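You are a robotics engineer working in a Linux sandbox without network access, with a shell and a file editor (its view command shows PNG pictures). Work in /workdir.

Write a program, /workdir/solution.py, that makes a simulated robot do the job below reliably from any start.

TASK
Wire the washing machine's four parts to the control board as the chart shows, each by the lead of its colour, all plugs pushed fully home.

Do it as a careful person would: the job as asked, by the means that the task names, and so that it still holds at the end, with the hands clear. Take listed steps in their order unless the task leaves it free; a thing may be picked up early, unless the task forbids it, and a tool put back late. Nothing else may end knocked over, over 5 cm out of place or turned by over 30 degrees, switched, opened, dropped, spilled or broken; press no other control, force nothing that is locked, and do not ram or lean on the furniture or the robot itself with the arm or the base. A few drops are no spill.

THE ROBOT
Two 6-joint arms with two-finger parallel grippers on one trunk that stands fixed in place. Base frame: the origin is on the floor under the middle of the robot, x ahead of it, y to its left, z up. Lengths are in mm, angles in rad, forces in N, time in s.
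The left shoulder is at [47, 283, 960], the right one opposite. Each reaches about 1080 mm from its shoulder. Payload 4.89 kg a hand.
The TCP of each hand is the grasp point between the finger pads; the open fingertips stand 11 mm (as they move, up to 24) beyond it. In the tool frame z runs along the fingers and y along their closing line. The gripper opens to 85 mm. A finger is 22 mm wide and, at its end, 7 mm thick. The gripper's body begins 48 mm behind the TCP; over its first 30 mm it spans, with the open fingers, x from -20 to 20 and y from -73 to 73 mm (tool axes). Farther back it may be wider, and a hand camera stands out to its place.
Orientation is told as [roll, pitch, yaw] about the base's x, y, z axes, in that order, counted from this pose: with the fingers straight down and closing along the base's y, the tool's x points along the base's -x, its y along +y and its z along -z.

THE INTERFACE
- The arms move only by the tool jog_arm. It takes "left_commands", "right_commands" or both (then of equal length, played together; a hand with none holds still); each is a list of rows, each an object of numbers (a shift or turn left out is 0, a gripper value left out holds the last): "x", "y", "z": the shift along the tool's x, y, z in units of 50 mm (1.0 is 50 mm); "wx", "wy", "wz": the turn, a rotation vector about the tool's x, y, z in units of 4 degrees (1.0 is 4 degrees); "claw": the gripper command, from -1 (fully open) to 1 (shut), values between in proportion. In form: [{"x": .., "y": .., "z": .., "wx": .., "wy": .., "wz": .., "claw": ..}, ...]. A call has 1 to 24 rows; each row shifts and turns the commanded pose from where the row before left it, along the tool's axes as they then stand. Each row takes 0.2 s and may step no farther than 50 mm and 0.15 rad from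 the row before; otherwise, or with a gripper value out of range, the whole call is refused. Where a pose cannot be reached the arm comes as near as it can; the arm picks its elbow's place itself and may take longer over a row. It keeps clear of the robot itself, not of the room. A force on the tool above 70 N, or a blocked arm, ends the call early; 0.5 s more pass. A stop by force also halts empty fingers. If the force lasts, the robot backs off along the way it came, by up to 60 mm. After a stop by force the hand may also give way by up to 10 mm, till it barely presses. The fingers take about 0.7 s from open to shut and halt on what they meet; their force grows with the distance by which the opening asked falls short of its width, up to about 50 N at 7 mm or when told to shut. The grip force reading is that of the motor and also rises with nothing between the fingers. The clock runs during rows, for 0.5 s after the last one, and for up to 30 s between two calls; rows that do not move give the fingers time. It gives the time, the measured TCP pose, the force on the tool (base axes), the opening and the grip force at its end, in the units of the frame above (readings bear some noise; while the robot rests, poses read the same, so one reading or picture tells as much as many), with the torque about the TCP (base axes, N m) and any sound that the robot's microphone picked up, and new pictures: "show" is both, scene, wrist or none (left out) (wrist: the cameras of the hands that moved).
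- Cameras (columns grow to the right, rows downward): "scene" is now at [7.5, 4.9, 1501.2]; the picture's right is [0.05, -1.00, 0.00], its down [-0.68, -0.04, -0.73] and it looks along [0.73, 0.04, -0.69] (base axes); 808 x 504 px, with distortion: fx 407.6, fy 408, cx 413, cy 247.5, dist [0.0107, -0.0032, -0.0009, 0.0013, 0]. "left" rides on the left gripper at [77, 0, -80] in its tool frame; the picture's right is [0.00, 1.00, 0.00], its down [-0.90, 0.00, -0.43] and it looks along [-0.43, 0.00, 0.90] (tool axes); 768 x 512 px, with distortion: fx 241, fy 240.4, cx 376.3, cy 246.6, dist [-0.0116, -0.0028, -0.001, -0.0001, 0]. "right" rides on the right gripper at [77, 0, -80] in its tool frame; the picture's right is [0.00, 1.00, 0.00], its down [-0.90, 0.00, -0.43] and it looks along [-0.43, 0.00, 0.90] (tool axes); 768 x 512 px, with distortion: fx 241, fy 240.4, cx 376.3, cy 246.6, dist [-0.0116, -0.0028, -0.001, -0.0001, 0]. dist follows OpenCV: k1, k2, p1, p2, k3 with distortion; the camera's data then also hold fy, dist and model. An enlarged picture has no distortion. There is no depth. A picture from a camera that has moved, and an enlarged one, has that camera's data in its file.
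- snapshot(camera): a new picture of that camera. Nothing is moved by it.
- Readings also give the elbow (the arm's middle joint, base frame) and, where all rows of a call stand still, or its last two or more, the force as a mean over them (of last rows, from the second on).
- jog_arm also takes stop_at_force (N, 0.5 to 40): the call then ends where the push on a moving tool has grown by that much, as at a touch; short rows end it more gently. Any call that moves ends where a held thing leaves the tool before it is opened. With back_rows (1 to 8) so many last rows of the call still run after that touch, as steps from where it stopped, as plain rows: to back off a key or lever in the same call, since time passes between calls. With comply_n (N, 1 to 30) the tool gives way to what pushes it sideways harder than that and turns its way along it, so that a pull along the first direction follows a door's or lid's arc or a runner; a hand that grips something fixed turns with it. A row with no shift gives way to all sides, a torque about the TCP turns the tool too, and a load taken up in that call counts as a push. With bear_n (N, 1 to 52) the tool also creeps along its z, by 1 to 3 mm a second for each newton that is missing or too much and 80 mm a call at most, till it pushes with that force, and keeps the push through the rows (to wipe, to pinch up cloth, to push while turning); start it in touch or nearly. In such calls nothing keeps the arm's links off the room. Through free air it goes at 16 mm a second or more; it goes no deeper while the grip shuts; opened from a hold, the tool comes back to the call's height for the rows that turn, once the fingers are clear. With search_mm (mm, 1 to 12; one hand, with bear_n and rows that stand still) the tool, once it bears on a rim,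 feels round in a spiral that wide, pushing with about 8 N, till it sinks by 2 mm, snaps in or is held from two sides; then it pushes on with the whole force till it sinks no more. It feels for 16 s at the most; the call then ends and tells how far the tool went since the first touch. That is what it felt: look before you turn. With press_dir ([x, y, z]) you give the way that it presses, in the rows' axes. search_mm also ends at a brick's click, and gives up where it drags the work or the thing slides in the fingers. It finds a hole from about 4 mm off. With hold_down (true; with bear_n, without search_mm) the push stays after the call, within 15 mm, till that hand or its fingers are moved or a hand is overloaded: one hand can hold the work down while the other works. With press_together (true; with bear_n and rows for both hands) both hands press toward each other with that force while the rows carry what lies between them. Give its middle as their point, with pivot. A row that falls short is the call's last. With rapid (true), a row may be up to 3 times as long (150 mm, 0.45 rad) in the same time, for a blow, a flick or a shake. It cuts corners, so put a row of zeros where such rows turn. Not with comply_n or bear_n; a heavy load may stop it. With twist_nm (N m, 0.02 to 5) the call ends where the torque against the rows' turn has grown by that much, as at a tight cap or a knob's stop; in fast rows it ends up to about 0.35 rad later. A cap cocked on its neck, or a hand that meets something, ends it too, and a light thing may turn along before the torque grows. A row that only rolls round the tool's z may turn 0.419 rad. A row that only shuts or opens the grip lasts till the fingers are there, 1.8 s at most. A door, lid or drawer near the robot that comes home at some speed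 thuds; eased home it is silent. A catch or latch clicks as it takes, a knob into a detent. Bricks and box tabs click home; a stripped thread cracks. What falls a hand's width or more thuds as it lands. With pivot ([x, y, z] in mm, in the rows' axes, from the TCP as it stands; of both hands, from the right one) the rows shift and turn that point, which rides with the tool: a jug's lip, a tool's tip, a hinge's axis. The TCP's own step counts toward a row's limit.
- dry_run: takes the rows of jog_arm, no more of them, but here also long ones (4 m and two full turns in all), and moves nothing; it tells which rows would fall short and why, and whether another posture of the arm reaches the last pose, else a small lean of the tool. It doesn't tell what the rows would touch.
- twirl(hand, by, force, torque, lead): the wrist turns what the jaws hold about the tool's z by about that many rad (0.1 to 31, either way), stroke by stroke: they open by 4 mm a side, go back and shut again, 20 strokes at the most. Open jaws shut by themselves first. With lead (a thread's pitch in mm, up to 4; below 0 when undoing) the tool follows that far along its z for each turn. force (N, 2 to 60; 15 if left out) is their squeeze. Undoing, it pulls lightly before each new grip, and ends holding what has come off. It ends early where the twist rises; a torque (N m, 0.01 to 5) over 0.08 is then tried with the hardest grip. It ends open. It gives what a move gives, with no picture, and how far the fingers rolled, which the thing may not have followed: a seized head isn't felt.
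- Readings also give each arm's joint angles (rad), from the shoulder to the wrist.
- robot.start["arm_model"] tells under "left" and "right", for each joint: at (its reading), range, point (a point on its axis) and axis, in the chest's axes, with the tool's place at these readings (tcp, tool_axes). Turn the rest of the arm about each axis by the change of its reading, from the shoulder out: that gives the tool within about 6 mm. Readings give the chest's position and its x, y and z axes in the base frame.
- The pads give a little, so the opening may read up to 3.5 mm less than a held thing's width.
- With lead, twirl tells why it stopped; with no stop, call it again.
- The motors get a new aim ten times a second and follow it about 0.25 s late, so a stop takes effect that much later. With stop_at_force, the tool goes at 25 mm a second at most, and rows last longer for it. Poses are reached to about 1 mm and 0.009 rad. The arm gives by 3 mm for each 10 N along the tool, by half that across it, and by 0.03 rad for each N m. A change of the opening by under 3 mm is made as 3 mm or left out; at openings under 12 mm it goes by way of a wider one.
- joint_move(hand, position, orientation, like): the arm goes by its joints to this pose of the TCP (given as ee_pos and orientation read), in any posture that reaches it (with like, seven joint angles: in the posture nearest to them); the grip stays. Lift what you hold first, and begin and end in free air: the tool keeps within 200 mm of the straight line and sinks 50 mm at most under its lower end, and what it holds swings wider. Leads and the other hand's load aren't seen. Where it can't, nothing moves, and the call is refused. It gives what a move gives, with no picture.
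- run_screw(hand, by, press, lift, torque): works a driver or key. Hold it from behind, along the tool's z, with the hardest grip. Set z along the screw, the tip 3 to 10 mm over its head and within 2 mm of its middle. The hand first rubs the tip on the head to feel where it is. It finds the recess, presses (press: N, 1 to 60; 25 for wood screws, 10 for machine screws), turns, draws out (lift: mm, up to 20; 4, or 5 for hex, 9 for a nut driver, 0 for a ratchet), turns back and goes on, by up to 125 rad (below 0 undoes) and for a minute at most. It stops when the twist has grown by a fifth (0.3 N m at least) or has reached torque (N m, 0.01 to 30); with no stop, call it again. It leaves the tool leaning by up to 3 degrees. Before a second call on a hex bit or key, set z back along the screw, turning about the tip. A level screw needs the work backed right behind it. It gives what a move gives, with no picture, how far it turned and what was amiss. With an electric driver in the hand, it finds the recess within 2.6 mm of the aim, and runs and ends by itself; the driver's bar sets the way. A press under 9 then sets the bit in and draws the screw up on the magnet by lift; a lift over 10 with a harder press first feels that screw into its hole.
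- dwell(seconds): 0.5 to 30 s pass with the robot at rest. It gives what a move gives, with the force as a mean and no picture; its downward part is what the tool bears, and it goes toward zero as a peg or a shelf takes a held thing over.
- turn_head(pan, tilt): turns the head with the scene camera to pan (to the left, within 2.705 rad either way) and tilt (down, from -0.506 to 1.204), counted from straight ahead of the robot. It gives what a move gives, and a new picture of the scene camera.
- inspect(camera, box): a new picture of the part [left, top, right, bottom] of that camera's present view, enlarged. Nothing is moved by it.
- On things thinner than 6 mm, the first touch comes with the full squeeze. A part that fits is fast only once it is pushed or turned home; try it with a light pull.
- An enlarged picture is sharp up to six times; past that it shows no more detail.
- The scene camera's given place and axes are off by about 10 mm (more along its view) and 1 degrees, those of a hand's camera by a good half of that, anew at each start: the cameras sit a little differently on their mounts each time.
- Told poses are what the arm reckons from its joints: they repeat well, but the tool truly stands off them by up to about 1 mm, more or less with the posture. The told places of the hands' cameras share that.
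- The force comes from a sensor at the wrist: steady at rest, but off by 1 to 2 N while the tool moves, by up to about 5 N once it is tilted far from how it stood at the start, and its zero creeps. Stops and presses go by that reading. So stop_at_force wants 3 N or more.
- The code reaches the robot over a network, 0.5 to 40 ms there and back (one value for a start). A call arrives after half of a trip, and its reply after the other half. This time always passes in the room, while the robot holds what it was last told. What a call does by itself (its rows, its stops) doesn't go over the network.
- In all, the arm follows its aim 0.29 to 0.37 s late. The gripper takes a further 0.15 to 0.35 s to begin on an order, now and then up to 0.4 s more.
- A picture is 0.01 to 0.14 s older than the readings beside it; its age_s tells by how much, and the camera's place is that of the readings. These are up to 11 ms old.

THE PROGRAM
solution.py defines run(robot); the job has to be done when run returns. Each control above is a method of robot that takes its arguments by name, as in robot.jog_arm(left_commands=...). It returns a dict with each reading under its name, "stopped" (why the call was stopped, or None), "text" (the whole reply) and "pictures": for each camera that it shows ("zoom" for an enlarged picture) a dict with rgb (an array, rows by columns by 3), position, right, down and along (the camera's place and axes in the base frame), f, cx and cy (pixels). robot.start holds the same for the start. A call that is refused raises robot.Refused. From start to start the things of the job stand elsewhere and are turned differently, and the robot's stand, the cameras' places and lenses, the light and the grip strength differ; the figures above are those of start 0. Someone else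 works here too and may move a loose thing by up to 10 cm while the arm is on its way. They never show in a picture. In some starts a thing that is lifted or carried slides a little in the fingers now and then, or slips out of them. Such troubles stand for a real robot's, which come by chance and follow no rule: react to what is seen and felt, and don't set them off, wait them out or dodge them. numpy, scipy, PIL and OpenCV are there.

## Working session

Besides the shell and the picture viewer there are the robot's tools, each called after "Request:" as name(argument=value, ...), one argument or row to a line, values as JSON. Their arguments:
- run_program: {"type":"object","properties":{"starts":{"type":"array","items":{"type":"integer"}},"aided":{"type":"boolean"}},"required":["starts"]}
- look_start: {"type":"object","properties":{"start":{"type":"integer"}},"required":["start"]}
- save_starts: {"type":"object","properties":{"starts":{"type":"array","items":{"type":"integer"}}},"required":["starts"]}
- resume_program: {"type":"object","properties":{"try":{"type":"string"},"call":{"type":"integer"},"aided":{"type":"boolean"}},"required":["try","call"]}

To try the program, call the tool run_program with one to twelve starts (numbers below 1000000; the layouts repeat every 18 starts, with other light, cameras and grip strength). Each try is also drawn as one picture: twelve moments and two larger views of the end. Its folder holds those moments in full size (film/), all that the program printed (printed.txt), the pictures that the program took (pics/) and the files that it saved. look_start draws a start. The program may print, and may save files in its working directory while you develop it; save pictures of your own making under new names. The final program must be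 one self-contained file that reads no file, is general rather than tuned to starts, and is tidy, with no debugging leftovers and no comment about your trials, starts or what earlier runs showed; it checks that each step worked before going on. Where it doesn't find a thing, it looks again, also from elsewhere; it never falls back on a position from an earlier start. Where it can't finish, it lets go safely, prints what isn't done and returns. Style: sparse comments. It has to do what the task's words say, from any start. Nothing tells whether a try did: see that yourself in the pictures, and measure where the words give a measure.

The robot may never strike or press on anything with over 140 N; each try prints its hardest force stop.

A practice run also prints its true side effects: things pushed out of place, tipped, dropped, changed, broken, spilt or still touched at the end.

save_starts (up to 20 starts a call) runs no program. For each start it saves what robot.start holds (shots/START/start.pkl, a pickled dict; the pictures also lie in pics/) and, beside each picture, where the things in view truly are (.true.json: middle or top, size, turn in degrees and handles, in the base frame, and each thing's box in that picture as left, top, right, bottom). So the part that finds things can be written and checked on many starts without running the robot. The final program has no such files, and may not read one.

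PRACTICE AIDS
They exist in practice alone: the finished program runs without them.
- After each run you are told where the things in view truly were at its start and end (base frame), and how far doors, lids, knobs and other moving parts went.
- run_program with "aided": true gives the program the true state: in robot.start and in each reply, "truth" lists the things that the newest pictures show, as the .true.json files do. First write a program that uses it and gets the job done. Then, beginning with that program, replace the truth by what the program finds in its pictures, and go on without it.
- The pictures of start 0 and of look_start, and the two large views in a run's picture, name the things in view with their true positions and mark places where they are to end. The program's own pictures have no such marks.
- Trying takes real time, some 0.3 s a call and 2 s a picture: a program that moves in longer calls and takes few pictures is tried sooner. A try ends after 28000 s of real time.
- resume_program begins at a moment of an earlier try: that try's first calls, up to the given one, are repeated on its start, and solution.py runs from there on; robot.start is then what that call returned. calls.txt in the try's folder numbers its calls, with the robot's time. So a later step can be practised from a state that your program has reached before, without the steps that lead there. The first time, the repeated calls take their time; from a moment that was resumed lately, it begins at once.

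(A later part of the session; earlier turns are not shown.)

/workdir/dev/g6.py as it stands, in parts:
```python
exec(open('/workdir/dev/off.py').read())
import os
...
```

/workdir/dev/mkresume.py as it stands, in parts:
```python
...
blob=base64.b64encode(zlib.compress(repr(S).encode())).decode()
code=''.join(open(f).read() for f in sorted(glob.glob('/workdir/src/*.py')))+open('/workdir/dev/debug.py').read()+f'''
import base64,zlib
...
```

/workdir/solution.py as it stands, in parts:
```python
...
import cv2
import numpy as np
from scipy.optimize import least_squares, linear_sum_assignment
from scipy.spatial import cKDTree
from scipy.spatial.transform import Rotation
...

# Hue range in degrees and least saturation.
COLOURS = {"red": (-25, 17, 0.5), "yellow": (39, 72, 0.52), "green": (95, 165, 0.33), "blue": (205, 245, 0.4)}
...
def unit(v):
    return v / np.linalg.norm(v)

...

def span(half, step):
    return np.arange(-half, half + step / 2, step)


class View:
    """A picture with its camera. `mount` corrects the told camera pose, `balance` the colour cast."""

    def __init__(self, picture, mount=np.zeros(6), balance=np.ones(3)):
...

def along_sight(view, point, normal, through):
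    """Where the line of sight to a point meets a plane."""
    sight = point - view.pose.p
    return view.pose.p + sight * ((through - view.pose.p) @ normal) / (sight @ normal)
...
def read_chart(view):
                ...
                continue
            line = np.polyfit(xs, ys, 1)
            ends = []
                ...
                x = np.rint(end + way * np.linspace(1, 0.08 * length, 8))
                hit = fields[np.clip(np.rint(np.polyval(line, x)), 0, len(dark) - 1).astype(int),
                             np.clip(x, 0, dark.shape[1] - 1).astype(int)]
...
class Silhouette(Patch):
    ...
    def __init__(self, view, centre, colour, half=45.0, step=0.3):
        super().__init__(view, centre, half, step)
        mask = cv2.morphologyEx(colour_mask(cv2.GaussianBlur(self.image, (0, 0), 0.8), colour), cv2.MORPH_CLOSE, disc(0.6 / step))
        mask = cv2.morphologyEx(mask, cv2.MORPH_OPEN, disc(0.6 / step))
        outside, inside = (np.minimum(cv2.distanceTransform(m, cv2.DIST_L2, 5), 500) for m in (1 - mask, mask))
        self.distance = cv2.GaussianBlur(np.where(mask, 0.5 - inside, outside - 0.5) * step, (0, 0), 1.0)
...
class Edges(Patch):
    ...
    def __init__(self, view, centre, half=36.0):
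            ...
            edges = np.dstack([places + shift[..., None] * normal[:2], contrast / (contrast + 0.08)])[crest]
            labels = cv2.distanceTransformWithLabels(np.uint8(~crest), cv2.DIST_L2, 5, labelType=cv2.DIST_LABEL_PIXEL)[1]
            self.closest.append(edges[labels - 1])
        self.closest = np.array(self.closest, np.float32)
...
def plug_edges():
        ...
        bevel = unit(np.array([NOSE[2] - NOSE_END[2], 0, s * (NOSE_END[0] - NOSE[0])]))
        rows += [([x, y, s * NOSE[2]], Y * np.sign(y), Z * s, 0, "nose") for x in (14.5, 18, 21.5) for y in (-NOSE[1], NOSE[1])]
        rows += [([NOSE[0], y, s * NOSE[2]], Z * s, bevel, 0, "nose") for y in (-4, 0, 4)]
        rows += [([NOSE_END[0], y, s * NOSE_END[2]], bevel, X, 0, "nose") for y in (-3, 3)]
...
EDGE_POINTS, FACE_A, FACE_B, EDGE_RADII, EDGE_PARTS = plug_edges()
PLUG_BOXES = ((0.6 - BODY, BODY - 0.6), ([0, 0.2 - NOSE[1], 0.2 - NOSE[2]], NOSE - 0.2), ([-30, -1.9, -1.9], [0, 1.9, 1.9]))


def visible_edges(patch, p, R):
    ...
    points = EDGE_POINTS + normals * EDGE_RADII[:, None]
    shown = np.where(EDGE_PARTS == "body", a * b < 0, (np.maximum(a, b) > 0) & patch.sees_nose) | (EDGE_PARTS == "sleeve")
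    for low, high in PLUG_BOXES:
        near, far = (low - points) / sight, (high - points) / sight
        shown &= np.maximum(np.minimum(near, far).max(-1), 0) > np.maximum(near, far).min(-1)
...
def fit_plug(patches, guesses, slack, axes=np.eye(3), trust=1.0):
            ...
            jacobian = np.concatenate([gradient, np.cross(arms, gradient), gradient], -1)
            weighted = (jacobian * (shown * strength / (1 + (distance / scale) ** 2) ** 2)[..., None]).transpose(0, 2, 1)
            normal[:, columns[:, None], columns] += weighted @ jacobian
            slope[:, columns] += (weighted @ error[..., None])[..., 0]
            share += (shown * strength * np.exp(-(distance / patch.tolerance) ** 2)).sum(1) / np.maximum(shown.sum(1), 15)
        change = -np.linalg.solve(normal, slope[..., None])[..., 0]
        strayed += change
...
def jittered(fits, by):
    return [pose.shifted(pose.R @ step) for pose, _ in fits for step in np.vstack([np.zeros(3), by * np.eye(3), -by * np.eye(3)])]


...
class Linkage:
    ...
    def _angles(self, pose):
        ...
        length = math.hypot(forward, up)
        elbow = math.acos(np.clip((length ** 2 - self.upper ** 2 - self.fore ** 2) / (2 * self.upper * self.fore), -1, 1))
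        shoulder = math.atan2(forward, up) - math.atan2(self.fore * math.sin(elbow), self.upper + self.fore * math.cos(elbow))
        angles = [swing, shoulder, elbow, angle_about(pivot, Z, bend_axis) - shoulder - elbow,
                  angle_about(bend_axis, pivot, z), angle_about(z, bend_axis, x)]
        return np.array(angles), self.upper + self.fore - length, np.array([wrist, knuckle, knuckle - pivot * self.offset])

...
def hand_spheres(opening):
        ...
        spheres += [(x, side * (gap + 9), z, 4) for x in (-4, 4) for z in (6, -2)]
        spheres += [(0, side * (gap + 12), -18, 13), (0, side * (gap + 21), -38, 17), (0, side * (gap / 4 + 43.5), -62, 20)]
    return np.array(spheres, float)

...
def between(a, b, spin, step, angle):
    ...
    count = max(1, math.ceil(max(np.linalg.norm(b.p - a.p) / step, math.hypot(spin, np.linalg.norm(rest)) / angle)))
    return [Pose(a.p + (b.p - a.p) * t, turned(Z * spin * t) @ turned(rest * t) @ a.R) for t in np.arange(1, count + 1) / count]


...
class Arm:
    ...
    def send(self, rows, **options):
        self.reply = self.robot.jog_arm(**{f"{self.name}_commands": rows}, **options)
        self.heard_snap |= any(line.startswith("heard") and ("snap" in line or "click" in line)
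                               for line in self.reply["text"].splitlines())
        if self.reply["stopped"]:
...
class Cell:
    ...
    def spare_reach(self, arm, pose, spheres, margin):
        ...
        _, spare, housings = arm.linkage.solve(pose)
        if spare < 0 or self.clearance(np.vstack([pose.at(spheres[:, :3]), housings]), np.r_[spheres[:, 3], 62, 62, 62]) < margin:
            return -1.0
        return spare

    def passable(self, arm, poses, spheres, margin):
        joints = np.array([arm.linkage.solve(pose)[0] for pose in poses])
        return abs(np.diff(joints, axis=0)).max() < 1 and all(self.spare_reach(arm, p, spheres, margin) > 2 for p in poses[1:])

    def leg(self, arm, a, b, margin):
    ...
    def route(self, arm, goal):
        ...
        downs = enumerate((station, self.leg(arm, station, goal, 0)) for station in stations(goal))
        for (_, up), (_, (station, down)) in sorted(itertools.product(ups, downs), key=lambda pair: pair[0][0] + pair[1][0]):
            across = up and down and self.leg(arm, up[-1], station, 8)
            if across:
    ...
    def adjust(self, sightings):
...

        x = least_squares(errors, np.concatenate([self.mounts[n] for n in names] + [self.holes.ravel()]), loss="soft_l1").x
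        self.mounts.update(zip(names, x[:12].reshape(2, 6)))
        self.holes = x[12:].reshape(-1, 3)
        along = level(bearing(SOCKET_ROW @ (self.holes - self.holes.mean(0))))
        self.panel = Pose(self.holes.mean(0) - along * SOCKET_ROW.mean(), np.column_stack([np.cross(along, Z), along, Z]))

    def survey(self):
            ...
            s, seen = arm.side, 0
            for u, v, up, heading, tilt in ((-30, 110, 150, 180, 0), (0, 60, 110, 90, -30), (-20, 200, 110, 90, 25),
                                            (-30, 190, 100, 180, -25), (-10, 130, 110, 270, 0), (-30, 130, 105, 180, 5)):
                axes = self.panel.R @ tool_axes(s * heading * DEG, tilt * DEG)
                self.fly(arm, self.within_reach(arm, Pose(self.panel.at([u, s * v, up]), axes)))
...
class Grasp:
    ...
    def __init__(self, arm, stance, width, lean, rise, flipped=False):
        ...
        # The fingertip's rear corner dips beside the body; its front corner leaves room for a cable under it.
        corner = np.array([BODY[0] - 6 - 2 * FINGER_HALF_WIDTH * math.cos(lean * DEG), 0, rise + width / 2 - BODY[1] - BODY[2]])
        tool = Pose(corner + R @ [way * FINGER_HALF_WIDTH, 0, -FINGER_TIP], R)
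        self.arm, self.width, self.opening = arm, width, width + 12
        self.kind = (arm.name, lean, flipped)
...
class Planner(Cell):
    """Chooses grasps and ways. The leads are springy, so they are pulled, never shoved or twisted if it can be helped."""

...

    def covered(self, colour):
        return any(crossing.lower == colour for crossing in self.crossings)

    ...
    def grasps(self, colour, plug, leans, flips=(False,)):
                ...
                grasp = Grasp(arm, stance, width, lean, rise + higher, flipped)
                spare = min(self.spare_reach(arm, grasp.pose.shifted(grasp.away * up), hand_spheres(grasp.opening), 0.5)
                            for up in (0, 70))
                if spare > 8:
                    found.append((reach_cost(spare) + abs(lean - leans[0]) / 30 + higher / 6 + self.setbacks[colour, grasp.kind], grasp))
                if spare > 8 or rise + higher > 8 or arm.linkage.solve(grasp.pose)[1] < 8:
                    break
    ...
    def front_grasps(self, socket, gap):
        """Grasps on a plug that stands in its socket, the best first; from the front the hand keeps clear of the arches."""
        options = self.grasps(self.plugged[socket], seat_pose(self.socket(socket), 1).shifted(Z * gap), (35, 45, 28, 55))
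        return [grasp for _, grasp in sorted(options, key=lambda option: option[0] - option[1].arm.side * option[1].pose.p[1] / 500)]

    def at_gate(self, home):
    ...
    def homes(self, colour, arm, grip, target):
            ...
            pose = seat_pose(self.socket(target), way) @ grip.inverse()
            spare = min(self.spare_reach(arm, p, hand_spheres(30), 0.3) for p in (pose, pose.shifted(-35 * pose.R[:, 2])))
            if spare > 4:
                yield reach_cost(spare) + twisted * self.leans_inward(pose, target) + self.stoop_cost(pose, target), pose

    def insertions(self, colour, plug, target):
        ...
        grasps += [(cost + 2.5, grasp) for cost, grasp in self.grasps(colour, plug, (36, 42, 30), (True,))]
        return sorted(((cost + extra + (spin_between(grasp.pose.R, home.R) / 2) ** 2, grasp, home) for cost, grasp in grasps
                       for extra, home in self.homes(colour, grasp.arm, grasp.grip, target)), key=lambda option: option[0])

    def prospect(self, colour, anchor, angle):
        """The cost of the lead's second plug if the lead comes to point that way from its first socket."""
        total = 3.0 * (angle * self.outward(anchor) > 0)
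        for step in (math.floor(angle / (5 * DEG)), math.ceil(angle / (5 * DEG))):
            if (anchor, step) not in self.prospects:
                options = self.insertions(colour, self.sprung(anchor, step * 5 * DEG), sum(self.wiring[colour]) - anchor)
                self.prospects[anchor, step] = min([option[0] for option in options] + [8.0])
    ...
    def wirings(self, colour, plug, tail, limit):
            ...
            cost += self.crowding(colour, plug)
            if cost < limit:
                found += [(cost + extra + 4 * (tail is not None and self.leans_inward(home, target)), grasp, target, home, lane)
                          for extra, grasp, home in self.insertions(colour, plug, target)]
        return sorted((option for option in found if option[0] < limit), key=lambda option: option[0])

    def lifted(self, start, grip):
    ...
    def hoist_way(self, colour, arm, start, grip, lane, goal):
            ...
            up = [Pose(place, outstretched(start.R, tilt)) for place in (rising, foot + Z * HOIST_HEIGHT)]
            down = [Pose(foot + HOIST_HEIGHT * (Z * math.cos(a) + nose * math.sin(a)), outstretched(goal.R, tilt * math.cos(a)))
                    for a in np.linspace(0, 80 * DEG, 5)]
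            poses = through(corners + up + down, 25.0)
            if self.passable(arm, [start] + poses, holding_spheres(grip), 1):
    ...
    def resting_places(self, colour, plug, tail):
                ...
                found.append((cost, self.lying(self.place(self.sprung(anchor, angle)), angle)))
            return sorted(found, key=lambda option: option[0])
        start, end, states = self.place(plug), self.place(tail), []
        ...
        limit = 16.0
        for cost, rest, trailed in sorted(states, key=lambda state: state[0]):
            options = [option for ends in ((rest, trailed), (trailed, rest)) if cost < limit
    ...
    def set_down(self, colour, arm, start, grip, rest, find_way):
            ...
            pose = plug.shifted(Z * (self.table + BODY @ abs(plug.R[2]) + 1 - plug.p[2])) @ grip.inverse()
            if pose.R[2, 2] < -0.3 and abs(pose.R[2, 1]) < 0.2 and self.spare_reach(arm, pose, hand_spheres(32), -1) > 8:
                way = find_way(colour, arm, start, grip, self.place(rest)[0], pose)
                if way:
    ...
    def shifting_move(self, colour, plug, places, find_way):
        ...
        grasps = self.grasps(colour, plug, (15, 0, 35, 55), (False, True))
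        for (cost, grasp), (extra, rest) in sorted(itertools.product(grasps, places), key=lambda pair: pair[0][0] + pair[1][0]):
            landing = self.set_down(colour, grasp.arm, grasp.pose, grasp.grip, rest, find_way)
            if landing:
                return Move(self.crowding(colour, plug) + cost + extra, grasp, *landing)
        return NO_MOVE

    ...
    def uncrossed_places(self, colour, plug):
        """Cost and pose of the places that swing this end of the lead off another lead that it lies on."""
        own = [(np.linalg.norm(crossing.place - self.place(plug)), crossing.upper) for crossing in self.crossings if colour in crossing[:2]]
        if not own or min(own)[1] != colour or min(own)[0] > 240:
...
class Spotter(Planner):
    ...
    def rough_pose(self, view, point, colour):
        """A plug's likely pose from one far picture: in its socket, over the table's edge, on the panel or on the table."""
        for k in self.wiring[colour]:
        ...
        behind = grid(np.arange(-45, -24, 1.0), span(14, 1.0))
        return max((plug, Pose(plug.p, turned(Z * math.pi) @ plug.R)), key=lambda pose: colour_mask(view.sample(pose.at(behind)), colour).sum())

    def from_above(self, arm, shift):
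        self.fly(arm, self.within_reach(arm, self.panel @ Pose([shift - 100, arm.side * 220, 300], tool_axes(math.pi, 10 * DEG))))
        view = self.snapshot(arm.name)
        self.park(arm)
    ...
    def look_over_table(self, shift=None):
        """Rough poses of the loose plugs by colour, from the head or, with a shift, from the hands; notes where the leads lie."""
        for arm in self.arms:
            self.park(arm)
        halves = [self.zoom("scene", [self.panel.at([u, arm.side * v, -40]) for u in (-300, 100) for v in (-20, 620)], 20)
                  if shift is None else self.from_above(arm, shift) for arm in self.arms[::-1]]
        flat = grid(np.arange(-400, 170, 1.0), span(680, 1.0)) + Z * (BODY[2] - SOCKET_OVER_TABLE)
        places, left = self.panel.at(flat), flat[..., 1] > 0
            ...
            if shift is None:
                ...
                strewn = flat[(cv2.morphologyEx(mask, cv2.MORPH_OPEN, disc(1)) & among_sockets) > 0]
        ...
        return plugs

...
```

```bash
cd /workdir && grep -n '\bnorm\b' src/*.py | grep -v 'np.linalg.norm' ; grep -n 'ranked\|\bbest_of\b' src/*.py; sed -i 's/np\.linalg\.norm(/norm(/g' src/*.py && cat > /tmp/edit2.py <<'EOF'
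import sys; sys.path.insert(0,'/workdir/dev')
from ed import *
sub(A, "import numpy as np\n", "import numpy as np\nfrom numpy.linalg import norm\n")
sub(A, '''def span(half, step):
    return np.arange(-half, half + step / 2, step)
''', '''def span(half, step):
    return np.arange(-half, half + step / 2, step)


def ranked(options):
    return sorted(options, key=lambda option: option[0])
''')

# vision
sub(B, '''        mask = cv2.morphologyEx(colour_mask(cv2.GaussianBlur(self.image, (0, 0), 0.8), colour), cv2.MORPH_CLOSE, disc(0.6 / step))
        mask = cv2.morphologyEx(mask, cv2.MORPH_OPEN, disc(0.6 / step))
''', '''        mask = colour_mask(cv2.GaussianBlur(self.image, (0, 0), 0.8), colour)
        for operation in (cv2.MORPH_CLOSE, cv2.MORPH_OPEN):
            mask = cv2.morphologyEx(mask, operation, disc(0.6 / step))
''')
sub(B, '''            labels = cv2.distanceTransformWithLabels(np.uint8(~crest), cv2.DIST_L2, 5, labelType=cv2.DIST_LABEL_PIXEL)[1]
''', '''            _, labels = cv2.distanceTransformWithLabels(np.uint8(~crest), cv2.DIST_L2, 5,
                                                        labelType=cv2.DIST_LABEL_PIXEL)
''')
sub(B, '''0, "nose") for x in (14.5, 18, 21.5) for y in (-NOSE[1], NOSE[1])]''', '''0, "nose")
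                 for x in (14.5, 18, 21.5) for y in (-NOSE[1], NOSE[1])]''')
sub(B, '''PLUG_BOXES = ((0.6 - BODY, BODY - 0.6), ([0, 0.2 - NOSE[1], 0.2 - NOSE[2]], NOSE - 0.2), ([-30, -1.9, -1.9], [0, 1.9, 1.9]))''',
'''PLUG_BOXES = ((0.6 - BODY, BODY - 0.6),
              ([0, 0.2 - NOSE[1], 0.2 - NOSE[2]], NOSE - 0.2),
              ([-30, -1.9, -1.9], [0, 1.9, 1.9]))''')
sub(B, '''    shown = np.where(EDGE_PARTS == "body", a * b < 0, (np.maximum(a, b) > 0) & patch.sees_nose) | (EDGE_PARTS == "sleeve")
''', '''    shown = np.where(EDGE_PARTS == "body", a * b < 0, (np.maximum(a, b) > 0) & patch.sees_nose)
    shown |= EDGE_PARTS == "sleeve"
''')
sub(B, '''            weighted = (jacobian * (shown * strength / (1 + (distance / scale) ** 2) ** 2)[..., None]).transpose(0, 2, 1)
''', '''            weight = shown * strength / (1 + (distance / scale) ** 2) ** 2
            weighted = (jacobian * weight[..., None]).transpose(0, 2, 1)
''')
sub(B, '''            share += (shown * strength * np.exp(-(distance / patch.tolerance) ** 2)).sum(1) / np.maximum(shown.sum(1), 15)
''', '''            fitting = shown * strength * np.exp(-(distance / patch.tolerance) ** 2)
            share += fitting.sum(1) / np.maximum(shown.sum(1), 15)
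''')
sub(B, '''    return [pose.shifted(pose.R @ step) for pose, _ in fits for step in np.vstack([np.zeros(3), by * np.eye(3), -by * np.eye(3)])]
''', '''    steps = np.vstack([np.zeros(3), by * np.eye(3), -by * np.eye(3)])
    return [pose.shifted(pose.R @ step) for pose, _ in fits for step in steps]
''')

# arm
sub(C, '''        elbow = math.acos(np.clip((length ** 2 - self.upper ** 2 - self.fore ** 2) / (2 * self.upper * self.fore), -1, 1))
        shoulder = math.atan2(forward, up) - math.atan2(self.fore * math.sin(elbow), self.upper + self.fore * math.cos(elbow))
''', '''        upper, fore = self.upper, self.fore
        elbow = math.acos(np.clip((length ** 2 - upper ** 2 - fore ** 2) / (2 * upper * fore), -1, 1))
        shoulder = math.atan2(forward, up) - math.atan2(fore * math.sin(elbow), upper + fore * math.cos(elbow))
''')
sub(C, "return np.array(angles), self.upper + self.fore - length,", "return np.array(angles), upper + fore - length,")
sub(C, '''(0, side * (gap + 21), -38, 17), (0, side * (gap / 4 + 43.5), -62, 20)]''', '''(0, side * (gap + 21), -38, 17),
                    (0, side * (gap / 4 + 43.5), -62, 20)]''')
sub(C, '''turned(rest * t) @ a.R) for t in np.arange(1, count + 1) / count]''', '''turned(rest * t) @ a.R)
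            for t in np.arange(1, count + 1) / count]''')

# cell
sub(D, '''        if spare < 0 or self.clearance(np.vstack([pose.at(spheres[:, :3]), housings]), np.r_[spheres[:, 3], 62, 62, 62]) < margin:
            return -1.0
        return spare
''', '''        if spare < 0:
            return -1.0
        centres, radii = np.vstack([pose.at(spheres[:, :3]), housings]), np.r_[spheres[:, 3], 62, 62, 62]
        return -1.0 if self.clearance(centres, radii) < margin else spare
''')
sub(D, '''        joints = np.array([arm.linkage.solve(pose)[0] for pose in poses])
        return abs(np.diff(joints, axis=0)).max() < 1 and all(self.spare_reach(arm, p, spheres, margin) > 2 for p in poses[1:])
''', '''        jumps = np.diff([arm.linkage.solve(pose)[0] for pose in poses], axis=0)
        return abs(jumps).max() < 1 and all(self.spare_reach(arm, pose, spheres, margin) > 2 for pose in poses[1:])
''')
sub(D, '''        for (_, up), (_, (station, down)) in sorted(itertools.product(ups, downs), key=lambda pair: pair[0][0] + pair[1][0]):
''', '''        for _, up, (station, down) in ranked((i + j, a, b) for (i, a), (j, b) in itertools.product(ups, downs)):
''')
sub(D, '''        x = least_squares(errors, np.concatenate([self.mounts[n] for n in names] + [self.holes.ravel()]), loss="soft_l1").x
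''', '''        guess = np.concatenate([self.mounts[name] for name in names] + [self.holes.ravel()])
        x = least_squares(errors, guess, loss="soft_l1").x
''')
sub(D, '''        self.panel = Pose(self.holes.mean(0) - along * SOCKET_ROW.mean(), np.column_stack([np.cross(along, Z), along, Z]))
''', '''        middle = self.holes.mean(0) - along * SOCKET_ROW.mean()
        self.panel = Pose(middle, np.column_stack([np.cross(along, Z), along, Z]))
''')
sub(D, '''            for u, v, up, heading, tilt in ((-30, 110, 150, 180, 0), (0, 60, 110, 90, -30), (-20, 200, 110, 90, 25),
                                            (-30, 190, 100, 180, -25), (-10, 130, 110, 270, 0), (-30, 130, 105, 180, 5)):
''', '''            for u, v, up, heading, tilt in SURVEY_POSES:
''')
sub(A, '''# Hue range in degrees''', '''# Place in the panel's axes, heading and tilt (degrees) of the left hand as it looks at the holes.
SURVEY_POSES = ((-30, 110, 150, 180, 0), (0, 60, 110, 90, -30), (-20, 200, 110, 90, 25),
                (-30, 190, 100, 180, -25), (-10, 130, 110, 270, 0), (-30, 130, 105, 180, 5))

# Hue range in degrees''')

# planner
sub(P, '''        corner = np.array([BODY[0] - 6 - 2 * FINGER_HALF_WIDTH * math.cos(lean * DEG), 0, rise + width / 2 - BODY[1] - BODY[2]])
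''', '''        corner = np.array([BODY[0] - 6 - 2 * FINGER_HALF_WIDTH * math.cos(lean * DEG), 0,
                           rise + width / 2 - BODY[1] - BODY[2]])
''')
sub(P, '''"""Chooses grasps and ways. The leads are springy, so they are pulled, never shoved or twisted if it can be helped."""''',
 '''"""Chooses grasps and ways. The leads are springy, so they are pulled rather than shoved or twisted."""''')
sub(P, '''        hooks = any(colour in crossing[:2] and steps.sum() > norm(crossing.place - track[0]) for crossing in self.crossings)
''', '''        hooks = any(steps.sum() > norm(crossing.place - track[0]) for crossing in self.crossings_of(colour))
''')
sub(P, '''    def covered(self, colour):
''', '''    def crossings_of(self, colour):
        return [crossing for crossing in self.crossings if colour in (crossing.upper, crossing.lower)]

    def covered(self, colour):
''')
sub(P, '''                spare = min(self.spare_reach(arm, grasp.pose.shifted(grasp.away * up), hand_spheres(grasp.opening), 0.5)
                            for up in (0, 70))
                if spare > 8:
                    found.append((reach_cost(spare) + abs(lean - leans[0]) / 30 + higher / 6 + self.setbacks[colour, grasp.kind], grasp))
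''', '''                spheres = hand_spheres(grasp.opening)
                spare = min(self.spare_reach(arm, grasp.pose.shifted(grasp.away * up), spheres, 0.5) for up in (0, 70))
                if spare > 8:
                    cost = reach_cost(spare) + abs(lean - leans[0]) / 30 + higher / 6
                    found.append((cost + self.setbacks[colour, grasp.kind], grasp))
''')
sub(P, '''        """Grasps on a plug that stands in its socket, the best first; from the front the hand keeps clear of the arches."""
        options = self.grasps(self.plugged[socket], seat_pose(self.socket(socket), 1).shifted(Z * gap), (35, 45, 28, 55))
        return [grasp for _, grasp in sorted(options, key=lambda option: option[0] - option[1].arm.side * option[1].pose.p[1] / 500)]
''', '''        """Grasps on a plug that stands in its socket; from the front the hand keeps clear of the arching leads."""
        plug = seat_pose(self.socket(socket), 1).shifted(Z * gap)
        options = [(cost - grasp.arm.side * grasp.pose.p[1] / 500, grasp)
                   for cost, grasp in self.grasps(self.plugged[socket], plug, (35, 45, 28, 55))]
        return [grasp for _, grasp in ranked(options)]
''')
sub(P, '''            spare = min(self.spare_reach(arm, p, hand_spheres(30), 0.3) for p in (pose, pose.shifted(-35 * pose.R[:, 2])))
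            if spare > 4:
                yield reach_cost(spare) + twisted * self.leans_inward(pose, target) + self.stoop_cost(pose, target), pose
''', '''            backed_off = pose.shifted(-35 * pose.R[:, 2])
            spare = min(self.spare_reach(arm, p, hand_spheres(30), 0.3) for p in (pose, backed_off))
            if spare > 4:
                cost = reach_cost(spare) + twisted * self.leans_inward(pose, target)
                yield cost + self.stoop_cost(pose, target), pose
''')
sub(P, '''        return sorted(((cost + extra + (spin_between(grasp.pose.R, home.R) / 2) ** 2, grasp, home) for cost, grasp in grasps
                       for extra, home in self.homes(colour, grasp.arm, grasp.grip, target)), key=lambda option: option[0])
''', '''        return ranked((cost + extra + (spin_between(grasp.pose.R, home.R) / 2) ** 2, grasp, home)
                      for cost, grasp in grasps for extra, home in self.homes(colour, grasp.arm, grasp.grip, target))
''')
sub(P, '''        total = 3.0 * (angle * self.outward(anchor) > 0)
''', '''        total, target = 3.0 * (angle * self.outward(anchor) > 0), sum(self.wiring[colour]) - anchor
''')
sub(P, "self.sprung(anchor, step * 5 * DEG), sum(self.wiring[colour]) - anchor)", "self.sprung(anchor, step * 5 * DEG), target)")
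sub(P, '''            if cost < limit:
                found += [(cost + extra + 4 * (tail is not None and self.leans_inward(home, target)), grasp, target, home, lane)
                          for extra, grasp, home in self.insertions(colour, plug, target)]
        return sorted((option for option in found if option[0] < limit), key=lambda option: option[0])
''', '''            for extra, grasp, home in self.insertions(colour, plug, target) if cost < limit else ():
                twists = tail is not None and self.leans_inward(home, target)
                found.append((cost + extra + 4 * twists, grasp, target, home, lane))
        return ranked(option for option in found if option[0] < limit)
''')
sub(P, '''            down = [Pose(foot + HOIST_HEIGHT * (Z * math.cos(a) + nose * math.sin(a)), outstretched(goal.R, tilt * math.cos(a)))
                    for a in np.linspace(0, 80 * DEG, 5)]
''', '''            down = [Pose(foot + HOIST_HEIGHT * (Z * math.cos(a) + nose * math.sin(a)),
                         outstretched(goal.R, tilt * math.cos(a))) for a in np.linspace(0, 80 * DEG, 5)]
''')
sub(P, '''            trailed = tail if norm(track[-1] - end) < 30 else self.dragged(tail, before + math.pi, track[-1], after + math.pi)
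            cost = self.trail_cost(colour, track, shove) + self.place_cost(colour, rest) + norm(place - start) / 800
''', '''            stays = norm(track[-1] - end) < 30
            trailed = tail if stays else self.dragged(tail, before + math.pi, track[-1], after + math.pi)
            cost = self.trail_cost(colour, track, shove) + self.place_cost(colour, rest) + norm(place - start) / 800
''')
sub(P, "return sorted(found, key=lambda option: option[0])", "return ranked(found)", 2)
sub(P, "in sorted(states, key=lambda state: state[0]):", "in ranked(states):")
sub(P, '''            if pose.R[2, 2] < -0.3 and abs(pose.R[2, 1]) < 0.2 and self.spare_reach(arm, pose, hand_spheres(32), -1) > 8:
''', '''            from_above = pose.R[2, 2] < -0.3 and abs(pose.R[2, 1]) < 0.2
            if from_above and self.spare_reach(arm, pose, hand_spheres(32), -1) > 8:
''')
sub(P, '''        for (cost, grasp), (extra, rest) in sorted(itertools.product(grasps, places), key=lambda pair: pair[0][0] + pair[1][0]):
            landing = self.set_down(colour, grasp.arm, grasp.pose, grasp.grip, rest, find_way)
            if landing:
                return Move(self.crowding(colour, plug) + cost + extra, grasp, *landing)
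''', '''        for cost, grasp, rest in ranked((a + b, grasp, rest) for a, grasp in grasps for b, rest in places):
            landing = self.set_down(colour, grasp.arm, grasp.pose, grasp.grip, rest, find_way)
            if landing:
                return Move(self.crowding(colour, plug) + cost, grasp, *landing)
''')
sub(P, '''crossing.upper) for crossing in self.crossings if colour in crossing[:2]]''', '''crossing.upper) for crossing in self.crossings_of(colour)]''')

# spotter
sub(F, '''"""A plug's likely pose from one far picture: in its socket, over the table's edge, on the panel or on the table."""''',
 '''"""A plug's likely pose from one far picture: in its socket, over the table's edge, on the panel or table."""''')
sub(F, '''        return max((plug, Pose(plug.p, turned(Z * math.pi) @ plug.R)), key=lambda pose: colour_mask(view.sample(pose.at(behind)), colour).sum())
''', '''        return max((plug, Pose(plug.p, turned(Z * math.pi) @ plug.R)),
                   key=lambda pose: colour_mask(view.sample(pose.at(behind)), colour).sum())
''')
sub(F, '''        self.fly(arm, self.within_reach(arm, self.panel @ Pose([shift - 100, arm.side * 220, 300], tool_axes(math.pi, 10 * DEG))))
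''', '''        pose = self.panel @ Pose([shift - 100, arm.side * 220, 300], tool_axes(math.pi, 10 * DEG))
        self.fly(arm, self.within_reach(arm, pose))
''')
sub(F, '''    def from_above(self, arm, shift):
''', '''    def from_head(self, side):
        return self.zoom("scene", [self.panel.at([u, side * v, -40]) for u in (-300, 100) for v in (-20, 620)], 20)

    def from_above(self, arm, shift):
''')
sub(F, '''"""Rough poses of the loose plugs by colour, from the head or, with a shift, from the hands; notes where the leads lie."""''',
 '''"""Rough poses of the loose plugs by colour, from the head or, with a shift, from the hands."""''')
sub(F, '''        halves = [self.zoom("scene", [self.panel.at([u, arm.side * v, -40]) for u in (-300, 100) for v in (-20, 620)], 20)
                  if shift is None else self.from_above(arm, shift) for arm in self.arms[::-1]]
''', '''        halves = [self.from_head(arm.side) if shift is None else self.from_above(arm, shift) for arm in self.arms[::-1]]
''')
sub(F, '''                mask &= 1 - self.fixtures.setdefault(colour, cv2.dilate(mask & over_panel, disc(3)) & (abs(flat[..., 1]) < PANEL_END))
''', '''                if colour not in self.fixtures:
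                    self.fixtures[colour] = cv2.dilate(mask & over_panel, disc(3)) & (abs(flat[..., 1]) < PANEL_END)
                mask &= 1 - self.fixtures[colour]
''')
sub(F, '''        self.eyes = [view.pose.p for view in halves]
        self.leads =''', '''        self.eyes = [view.pose.p for view in halves]
        self.map_leads(flat, masks, plugs)
        return plugs

    def map_leads(self, flat, masks, plugs):
        self.leads =''')
sub(F, '''for x in (0, 15)] + nowhere)
        return plugs
''', '''for x in (0, 15)] + nowhere)
''')
sub(F, '''        for u, v, tilt in ((-45, 130, 0), (-45, -130, 0), (-140, 0, -20), (40, 0, 15), (-120, 110, -15), (-120, -110, -15)):
''', '''        for u, v, tilt in ((-45, 130, 0), (-45, -130, 0), (-140, 0, -20),
                           (40, 0, 15), (-120, 110, -15), (-120, -110, -15)):
''')
sub(F, '''        plug, share = fit_plug([Edges(self.zoom(arm.name, plug.p, 38), plug.p)], guesses, [5, 5, 0.1, 0.005, 0.005, 0.1])[0]
''', '''        edges = Edges(self.zoom(arm.name, plug.p, 38), plug.p)
        plug, share = fit_plug([edges], guesses, [5, 5, 0.1, 0.005, 0.005, 0.1])[0]
''')
sub(F, '''                face = middle + Z * (gap or 0) + (grid(span(7, 1), span(5, 1))[..., ::-1] - X * BODY[1]) @ self.panel.R.T
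                if gap is not None and colour_mask(view.sample(face), self.plugged[target]).mean() > 0.4:
''', '''                if gap is not None and colour_mask(view.sample(face + Z * gap), self.plugged[target]).mean() > 0.4:
''')
sub(F, '''        middle = self.holes[target] + Z * BODY[0]
''', '''        middle = self.holes[target] + Z * BODY[0]
        face = middle + (grid(span(7, 1), span(5, 1))[..., ::-1] - X * BODY[1]) @ self.panel.R.T
''')

# job
sub(G, '''        home = max((seat_pose(socket, way) @ grip.inverse() for way in (1, -1)), key=lambda pose: np.trace(pose.R.T @ arm.aim.R))
''', '''        homes = [seat_pose(socket, way) @ grip.inverse() for way in (1, -1)]
        home = max(homes, key=lambda pose: np.trace(pose.R.T @ arm.aim.R))
''')
sub(G, '''            roomy = self.spare_reach(arm, lower, spheres, 8) > 2 and self.spare_reach(arm, lower.shifted(-Z * 20), spheres, 0.1) > 2
''', '''            roomy = (self.spare_reach(arm, lower, spheres, 8) > 2
                     and self.spare_reach(arm, lower.shifted(-Z * 20), spheres, 0.1) > 2)
''')
sub(G, '''        for rise, force, front in ((0, 6, -135), (24, 6, -175), (-12, 7, -175), (24, 9, -210), (20, 14, -210), (20, 20, -210)):
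''', '''        for rise, force, front in ((0, 6, -135), (24, 6, -175), (-12, 7, -175),
                                   (24, 9, -210), (20, 14, -210), (20, 20, -210)):
''')
sub(G, '''                        arm.travel(line(arm.aim, arm.aim.shifted(Z * (self.table + 30 - arm.aim.p[2])), 10.0), stop_at_force=6)
''', '''                        low = arm.aim.shifted(Z * (self.table + 30 - arm.aim.p[2]))
                        arm.travel(line(arm.aim, low, 10.0), stop_at_force=6)
''')
sub(G, '''        return next((k for k in self.free_sockets(colour) if plug.R[2, 0] < -0.85 and norm(plug.p - self.holes[k]) < 25), None)
''', '''        upright = plug.R[2, 0] < -0.85
        return next((k for k in self.free_sockets(colour) if upright and norm(plug.p - self.holes[k]) < 25), None)
''')
sub(G, '''places = sorted(self.laid_out_places(colour, seat_pose(self.socket(socket), 1)), key=lambda option: option[0])''',
 '''places = ranked(self.laid_out_places(colour, seat_pose(self.socket(socket), 1)))''')
EOF
python3 /tmp/edit2.py && ./build.sh final && for f in src/*.py; do awk -v f=$f 'length>120 {print f":"NR": "$0}' $f; done; grep -n 'key=lambda option' src/*.py; grep -n '"""' solution.py | cut -c1-150
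```

```text
src/a_geom.py:137:    return sorted(options, key=lambda option: option[0])
1:"""Wires a washing machine's four parts to the control board, as the chart on the table shows.
6:"""
64:    """A step didn't work out."""
96:    """Hand with its camera on the side `heading`; a positive tilt swings the fingers to that side."""
107:    """A place and three axes (the columns of R)."""
141:    """A picture with its camera. `mount` corrects the told camera pose, `balance` the colour cast."""
201:    """How much each place of the frame's plane looks like a socket's black hole in its white top."""
210:    """The pixel of the hole near the frame's origin, or None."""
224:    """The panel's frame from the pattern of its holes; their spacing gives the height."""
243:    """Where the line of sight to a point meets a plane."""
249:    """By how much a pixel's ray misses a point, across the picture."""
259:    """The white writing in one of the chart's black fields, upright and cropped."""
271:    """For each colour whose bar joins two black fields: the writing at the bar's left and right."""
300:    """How well writing from the chart fits a label, which is sampled at 3 pixels a mm."""
311:    """The part of a picture around a point, laid on a plane square to the line of sight."""
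330:    """The outline of one colour: rough, but it draws a fit in from far off."""
344:        """Rays through the middles of patches that are too thick to be cable, the nearest first."""
355:    """Straight edges of any colour, sorted by their direction: exact, but only from near by."""
392:    """Points along the plug's edges, the normals of the two faces at each, its radius and its part."""
416:    """For many plug poses, in the plug's axes: the edges' points, their normals across the sight, their weights."""
432:    """Fits the plug's edges from each guess; returns the poses with the share of edge that fits, the best first.
436:    """
483:    """A plug's pose near `middle` and the share of its edges that fit; it most likely lies flat."""
497:    """The pose and fit of a loose plug seen in several views, at a place that is `plausible`."""
510:    """The height of the black slit at a plug's foot; one that is home shows only a hairline of shadow."""
518:    """The upper colour, the lower colour and the pixel wherever one lead cuts another's outline in two."""
534:    """Inverse kinematics of one arm, in the posture that it starts in."""
569:        """Joint angles, spare reach (below 0 where the pose can't be had) and the wrist's three housings."""
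579:    """The hand as spheres (x, y, z, radius) in the tool's axes."""
592:    """The two corners of the fingers' ends, midway between the fingers, the lower one first."""
602:    """Poses from a to b, turning by `spin` about the vertical on the way."""
618:    """Moves one arm and keeps track of its commanded pose."""
648:        """Goes through the poses, one to a row; False if the arm was stopped."""
661:        """Follows poses through free air and comes to rest; further steps count from where the tool then is."""
679:    """The robot's cameras, and what they have shown of the panel and the chart."""
699:        """A height at which the hand passes over everything; plugged leads arch up high."""
709:        """An enlarged picture that holds the points with `margin` mm around them."""
723:        """Boxes (u0, u1, v0, v1, top) in the panel's axes: table, panel, board, parts, chart, sockets, plugs."""
744:        """The arm's spare reach at a pose; below 0 where it can't get there or comes too near to something."""
756:        """A straight stretch that the empty hand can follow, turning either way round, or None."""
765:        """Poses that lead the empty hand up, across and down to the goal, or None."""
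790:        """Gets the other arm out of the way."""
794:        """The pose, drawn toward the shoulder as far as need be."""
802:        """Takes the colour cast from the grey table in front of the panel."""
820:        """Fits the holes' places and the hand cameras' mounts to all sightings of the holes."""
839:        """Looks at the holes from all round with both hands; returns the pictures of the labels."""
889:        """Notes how far the table reaches toward the robot, from where its top gives way to its darker side."""
897:        """For each colour, its socket on the board and its part's socket."""
919:    """The plug's axes, turned so that the fingers close along y and come from z, and its width between them."""
931:    """A way to take a plug, with the hand leaning over its cable; `grip` is the plug in the tool's axes."""
952:    """A plug that is home in the socket, one way round or the other."""
962:    """Evenly spaced places (u, v) that lead over to a lane, along it and from there to the end."""
975:    """The track of a lead's far plug as the near one passes the points, and by how much the lead is shoved."""
994:    """Chooses grasps and ways. The leads are springy, so they are pulled rather than shoved or twisted."""
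1003:        """The socket that holds one end of the lead, or None."""
1016:        """The way along the row from the lead's other socket to this one; the hand leans that way."""
1024:        """A hand that leans low over the next plug catches that plug's lead on the way out."""
1030:        """How much the lead, once wired, is in the way of the knuckles and the camera at the other free sockets."""
1044:        """How a plug comes to lie at another place; it keeps its side up and its angle to the lead's chord."""
1052:        """How the free plug comes to lie when its lead points that way from the socket."""
1057:        """0 where the fingers' places beside the plug are free, 1 where a cable lies there, more for a plug."""
1068:        """A plug that is dragged along pushes other leads about, and hooks those that its own lead crosses."""
1075:        """Grasps that an arm can make, each with its cost; the first lean is the best."""
1091:        """Grasps on a plug that stands in its socket; from the front the hand keeps clear of the arching leads."""
1101:        """The tool's poses, with their costs, for a plug held like this that is home in the target socket."""
1112:        """Cost, grasp and home pose for each way to put the plug straight into the target socket."""
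1119:        """The cost of the lead's second plug if the lead comes to point that way from its first socket."""
1129:        """Cost and lane for pulling a lead to the target socket, by where that leaves its other plug."""
1140:        """Cost, grasp, target, home pose and lane for each way to plug this end in that costs less than the limit."""
1151:        """Corners of the tool's way that takes the held plug up and away from the panel."""
1159:        """Tool poses that take a held plug up, along the lane and over the goal, or None."""
1171:        """Tool poses that lift a lead off the panel till it hangs free and lay it out straight, or None."""
1188:        """Cost and pose of the places on the table from which the lead's wiring can go on, the best first."""
1215:        """The tool's pose that lays the held plug at `rest`, and the way there; or None."""
1234:        """The best way to lay the plug down at one of the places."""
1243:        """Cost and pose of the places for a plug whose lead has been hoisted off the panel."""
1253:        """Cost and pose of the places that swing this end of the lead off another lead that it lies on."""
1271:        """A lead that lies under another waits if it can, since it would take the other along onto the board."""
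1286:    """Finds the plugs: on the table, in the fingers and in their sockets."""
1293:        """A plug's likely pose from one far picture: in its socket, over the table's edge, on the panel or table."""
1321:        """Rough poses of the loose plugs by colour, from the head or, with a shift, from the hands."""
1364:        """Poses from which the hand's camera looks at the point from several sides."""
1373:        """The plug's pose from several pictures by the nearer hand, or None."""
1392:        """The plug's pose as the hand's camera sees it just before the grasp, or None if it is gone."""
1399:        """The held plug's pose in the tool's axes, or None; it may have slid or tipped since `grip` was taken."""
1413:        """How far a plug stands proud of the socket, or None if none is made out there."""
1421:        """How far the socket's plug stands proud and the slit under it, seen from the front; None if it isn't there."""
1438:    """Picks the plugs up, carries them to their sockets and pushes them home."""
1446:        """Keeps track of which sockets hold a plug; once all do, all are looked at."""
1454:        """Takes the open hand the last bit of the way and shuts it; returns the plug's pose in the tool's axes."""
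1496:        """Lays a plug that couldn't go in on the table in front of the panel."""
1505:        """Comes in low from the front and lowers the nose into the hole, feeling for it if need be."""
1526:        """Corners of a way toward the robot that sinks as soon as there is room, and goes up only at its end."""
1536:        """Takes the empty hand out from the sockets; straight up, a knuckle would hook the leads that arch over it."""
1547:        """Lets go of a seated plug, draws the fingers past its side and takes the hand out."""
1556:        """Pushes with the fingertips on the plug's back, astride its sleeve, so that nothing can slide."""
1567:        """Pushes straight down, harder each time, till the plug snaps; then lets go and draws back to the front."""
1599:        """Frees a lead whose loose plug can't be got at: pulls its other plug out and hoists the lead by that."""
1616:        """Sets down whatever a hand holds and takes both hands away."""
1632:    """Decides what to do next till every plug is seen to be home."""
1652:        """Each loose plug of the lead that is worth a try, with its other loose plug or with None."""
1660:        """The free socket of its own that the plug stands in, or None."""
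1665:        """The best move for this end, and whether it only takes the lead off another."""
1673:        """The lower, the sooner this end is gone for."""
1680:        """The end to go for. A lead that has fallen on the panel comes first, and one that is begun is finished."""
1699:        """One go at a loose plug: into its socket if it can, else to a better place."""
1724:        """Looks at the doubtful plugs and presses those again that stand higher than the rest or show a slit."""
```

```bash
cd /workdir && cat > /tmp/edit3.py <<'EOF'
import glob
drop = ["A place and three axes", "The pixel of the hole near", "Where the line of sight to a point meets", "By how much a pixel's ray misses",
"The white writing in one of the chart's", "A plug's pose near `middle`", "The pose and fit of a loose plug", "Poses from a to b, turning",
"Moves one arm and keeps track", "An enlarged picture that holds", "A straight stretch that the empty hand", "Poses that lead the empty hand up",
"Gets the other arm out of the way", "The pose, drawn toward the shoulder", "A plug that is home in the socket, one way", "The socket that holds one end",
"The tool's poses, with their costs, for a plug", "Corners of the tool's way that takes the held", "Tool poses that take a held plug up",
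"Cost and pose of the places on the table from which", "The tool's pose that lays the held plug", "The best way to lay the plug down",
"Cost and pose of the places for a plug whose", "Poses from which the hand's camera looks", "The plug's pose from several pictures by the nearer",
"How far a plug stands proud of the socket", "Keeps track of which sockets hold", "Lays a plug that couldn't go in", "Comes in low from the front",
"Lets go of a seated plug", "Pushes straight down, harder each time", "Sets down whatever a hand holds", "The free socket of its own that",
"The lower, the sooner", "One go at a loose plug", "Looks at the doubtful plugs", "For each colour, its socket on the board",
"Cost, grasp and home pose for each way", "Cost, grasp, target, home pose and lane", "The two corners of the fingers' ends", "Fits the holes' places and the hand",
"How much each place of the frame's plane", "Evenly spaced places (u, v)", "A plug's likely pose from one far picture", "Cost and lane for pulling a lead",
"Cost and pose of the places that swing", "For many plug poses, in the plug's axes", "Takes the colour cast from the grey", "The plug's pose as the hand's camera sees it just",
"Rays through the middles of patches", "Corners of a way toward the robot that sinks", "Goes through the poses, one to a row"]
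n = 0
for f in glob.glob('/workdir/src/*.py'):
    out = []
    for l in open(f):
        s = l.strip()
        if s.startswith('"""') and s.endswith('"""') and any(s[3:].startswith(d) for d in drop):
            n += 1; continue
        out.append(l)
    t = ''.join(out)
    import re
    t = re.sub(r'(class \w+(\(\w+\))?:\n)\n', r'\1', t)
    open(f, 'w').write(t)
print(n, len(drop))
EOF
python3 /tmp/edit3.py; ./build.sh final; grep -c '"""' solution.py; grep -c '^\s*#' solution.py; wc -l solution.py
cat > /tmp/lint.py <<'EOF'
import ast, builtins, re, sys
src = open('/workdir/solution.py').read(); tree = ast.parse(src)
glob = set(dir(builtins))
for n in tree.body:
    if isinstance(n, (ast.FunctionDef, ast.ClassDef)): glob.add(n.name)
    elif isinstance(n, (ast.Import, ast.ImportFrom)): glob |= {(a.asname or a.name).split('.')[0] for a in n.names}
    else: glob |= {m.id for m in ast.walk(n) if isinstance(m, ast.Name) and isinstance(m.ctx, ast.Store)}
def check(fn):
    st = {m.id for m in ast.walk(fn) if isinstance(m, ast.Name) and isinstance(m.ctx, ast.Store)}
    args = {m.arg for m in ast.walk(fn) if isinstance(m, ast.arg)}
    st |= {m.name for m in ast.walk(fn) if isinstance(m, (ast.FunctionDef, ast.ExceptHandler)) and m is not fn and m.name}
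    ld = {m.id for m in ast.walk(fn) if isinstance(m, ast.Name) and isinstance(m.ctx, ast.Load)}
    if ld - st - args - glob: print('undefined', fn.name, ld - st - args - glob)
    if (st | args) - ld - {'_', 'self'}: print('unused', fn.name, (st | args) - ld - {'_', 'self'})
    if (st | args) & (glob - set(dir(builtins))): print('shadows', fn.name, (st | args) & glob)
for n in tree.body:
    if isinstance(n, ast.FunctionDef): check(n)
    if isinstance(n, ast.ClassDef):
        for m in n.body:
            if isinstance(m, ast.FunctionDef): check(m)
names = [m.name for m in ast.walk(tree) if isinstance(m, (ast.FunctionDef, ast.ClassDef))] + list(glob - set(dir(builtins)))
for name in set(names):
    if len(re.findall(r'\b' + name + r'\b', src)) < 2: print('never used', name)
attrs_set = {m.attr for m in ast.walk(tree) if isinstance(m, ast.Attribute) and isinstance(m.ctx, ast.Store)}
attrs_ld = {m.attr for m in ast.walk(tree) if isinstance(m, ast.Attribute) and isinstance(m.ctx, ast.Load)}
print('attrs unused', attrs_set - attrs_ld)
selfld = {m.attr for m in ast.walk(tree) if isinstance(m, ast.Attribute) and isinstance(m.value, ast.Name) and m.value.id == 'self'}
print('self attrs undefined', selfld - attrs_set - set(names))
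EOF
python3 /tmp/lint.py
```

```text
52 52
55
11
1715 solution.py
shadows along_sight {'through'}
shadows read_chart {'line'}
unused misses {'normals'}
shadows send {'line'}
unused hoist_way {'colour', 'lane'}
never used __matmul__
never used run
attrs unused set()
self attrs undefined {'DIRECTIONS'}
```

```bash
cd /workdir && cat > /tmp/edit4.py <<'EOF'
import sys; sys.path.insert(0,'/workdir/dev')
from ed import *
sub(B, '''def along_sight(view, point, normal, through):
    sight = point - view.pose.p
    return view.pose.p + sight * ((through - view.pose.p) @ normal) / (sight @ normal)''', '''def along_sight(view, point, normal, on_plane):
    sight = point - view.pose.p
    return view.pose.p + sight * ((on_plane - view.pose.p) @ normal) / (sight @ normal)''')
sub(B, "line = np.polyfit(xs, ys, 1)", "bar = np.polyfit(xs, ys, 1)")
sub(B, "np.polyval(line, x)", "np.polyval(bar, x)")
sub(C, '''any(line.startswith("heard") and ("snap" in line or "click" in line)
                               for line in self''', '''any(told.startswith("heard") and ("snap" in told or "click" in told)
                               for told in self''')
sub(G, "fallback = [(0,", "nearby = [(0,")
sub(G, "tail) + fallback:", "tail) + nearby:")
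EOF
python3 /tmp/edit4.py; ./build.sh final; python3 /tmp/lint.py; awk 'length>120' solution.py | wc -l; sed -n 1,70p solution.py; cat dev/sum.py | head -40
```

```text
unused misses {'normals'}
unused hoist_way {'lane', 'colour'}
never used __matmul__
never used run
attrs unused set()
self attrs undefined {'DIRECTIONS'}
0
"""Wires a washing machine's four parts to the control board, as the chart on the table shows.

The plugs lie flat and the sockets face up, so each plug is gripped with the hand leaning over its
cable, tipped nose down and pushed home with the hand leaning the other way.
Lengths are in mm, angles in rad, forces in N.
"""
import collections
import itertools
import math

import cv2
import numpy as np
from numpy.linalg import norm
from scipy.optimize import least_squares, linear_sum_assignment
from scipy.spatial import cKDTree
from scipy.spatial.transform import Rotation

X, Y, Z = np.eye(3)
DEG = math.pi / 180

# Plug axes: toward the nose, across the wide side, across the thin side; origin in the body's middle.
BODY = np.array([12.0, 9.0, 7.5])
EDGE_RADIUS = 1.5
NOSE = np.array([23.2, 5.9, 4.05])
NOSE_END = np.array([25.0, 5.3, 2.0])
NOSE_TIP = NOSE_END[0]
NOSE_LENGTH = NOSE_TIP - BODY[0]

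# From plug to plug: a lead lying on the table, and one that stands up from a socket.
LEAD_LENGTH = 348.0
LEAD_SPAN = 278.0

# Panel axes: away from the robot, along the row of sockets, up; origin amid the sockets' tops.
SOCKET_ROW = np.array([275.0, 170.0, 72.0, 24.0, -24.0, -72.0, -170.0, -270.0])
BOARD_SOCKETS = (2, 3, 4, 5)
PART_SOCKETS = (0, 1, 6, 7)
SOCKET_OVER_TABLE = 47.0
SOCKET_OVER_PANEL = 35.0
BENCH_HEIGHT = 750.0
PANEL_FRONT = -47.0
PANEL_END = 336.0

# A plug is carried with its middle this high over the table, and waits this far before its socket.
CARRY_HEIGHT = 80.0
GATE = -95.0
# Held this high, a lead hangs free.
HOIST_HEIGHT = 380.0

FINGER_TIP = 23.5
FINGER_HALF_WIDTH = 11.0

# Pan and tilt of the head for further looks.
GAZES = ((0.0, 0.7), (0.15, 0.6), (-0.15, 0.6), (0.0, 0.85))

# Place in the panel's axes, heading and tilt (degrees) of the left hand as it looks at the holes.
SURVEY_POSES = ((-30, 110, 150, 180, 0), (0, 60, 110, 90, -30), (-20, 200, 110, 90, 25),
                (-30, 190, 100, 180, -25), (-10, 130, 110, 270, 0), (-30, 130, 105, 180, 5))

# Hue range in degrees and least saturation.
COLOURS = {"red": (-25, 17, 0.5), "yellow": (39, 72, 0.52), "green": (95, 165, 0.33), "blue": (205, 245, 0.4)}


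class Trouble(Exception):
    """A step didn't work out."""


def unit(v):
    return v / norm(v)


# one line per step of each run's trace
import sys,re,glob
for R in sys.argv[1:]:
    out=[];cur=''
    for l in open(R+'/trace.txt'):
        l=l.strip(); n=re.match(r'\[(\d+)',l); n=n and n.group(1)
        if 'ATTEMPT' in l: out.append(cur); cur=f"@{n} "+re.search(r'ATTEMPT \((\w)',l).group(1)
        elif ' locate ' in l: m=re.search(r'locate \((None|\(.*?\)), ([-\d.]+)',l); cur+=f" {m.group(1)}{m.group(2)}"
        elif ' Move(' in l: cur+=' '+l[l.index('Move(')+5:-1]
        elif 'look_again' in l: m=re.search(r'\[([^\]]*)\] ([-\d.]+)',l[l.index('->'):]); v=[float(x) for x in m.group(1).split()]; cur+=f" la{m.group(2)}"+(f"{v[:2]}" if max(map(abs,v))>1.5 else '')
        elif 'pick  ->' in l or 'close_on  ->' in l: cur+=' o'+re.search(r'open (\S+)',l).group(1)
        elif 'measure_grip' in l:
            m=re.search(r'-> \[(.*?)\].*=> (None|\[(.*?)\] \S+) ([-\d.]+)',l)
            d=[round(float(b)-float(a),1) for a,b in zip(m.group(1).split(),m.group(3).split())] if m.group(3) else None
            a=[float(x) for x in re.findall(r'\] (-?[\d.]+)',l[l.index('->'):])]; cur+=(f' tip{a[1]-a[0]:.0f}' if m.group(3) and abs(a[1]-a[0])>4 else '')
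            cur+=f" mg{m.group(4)}"+(str(d) if d is None or max(map(abs,d))>1.5 else '')
        elif 'enter  ->' in l:
            m=re.search(r'-> (\w+) tip \[(.*?)\]',l); v=[float(x) for x in m.group(2).split()]; cur+=f" e{v[2]:.0f}"+('' if m.group(1)=='True' and max(map(abs,v[:2]))<1.6 else f"{m.group(1)}{v[:2]}")
        elif re.match(r'\[\d+\] ',l):
            b=re.match(r'\[\d+\] (\d*) ?\[',l).group(1); h=re.search(r'heard: ([^/]*)',l); st=re.search(r'stopped[^:]*: (.{0,40})',l)
            cur+=(f" b{b}" if b else '')+(f" <{h.group(1).strip()}>" if h else '')+(f" STOP@{n}"+('' if 'changed by' in st.group(1) else f"({st.group(1)})") if st else '')
        elif 'PRINT' in l: cur+=' !! '+l[6:]
        elif 'press_on_back' in l: cur+=' BACK'+l.split('corner')[1]
        elif ' unplug ' in l: cur+=' UNPLUG'
        elif ' press_again ' in l: cur+=' AGAIN'
        elif 'put_back' in l: cur+=' PUTBACK'
        elif 'look_at_seat' in l: cur+=' g'+re.sub(r'[() ]','',l.split('look_at_seat')[1]).replace('->',':')
    print('==',R,l[:60]); print('\n'.join(o for o in out+[cur] if o))
```

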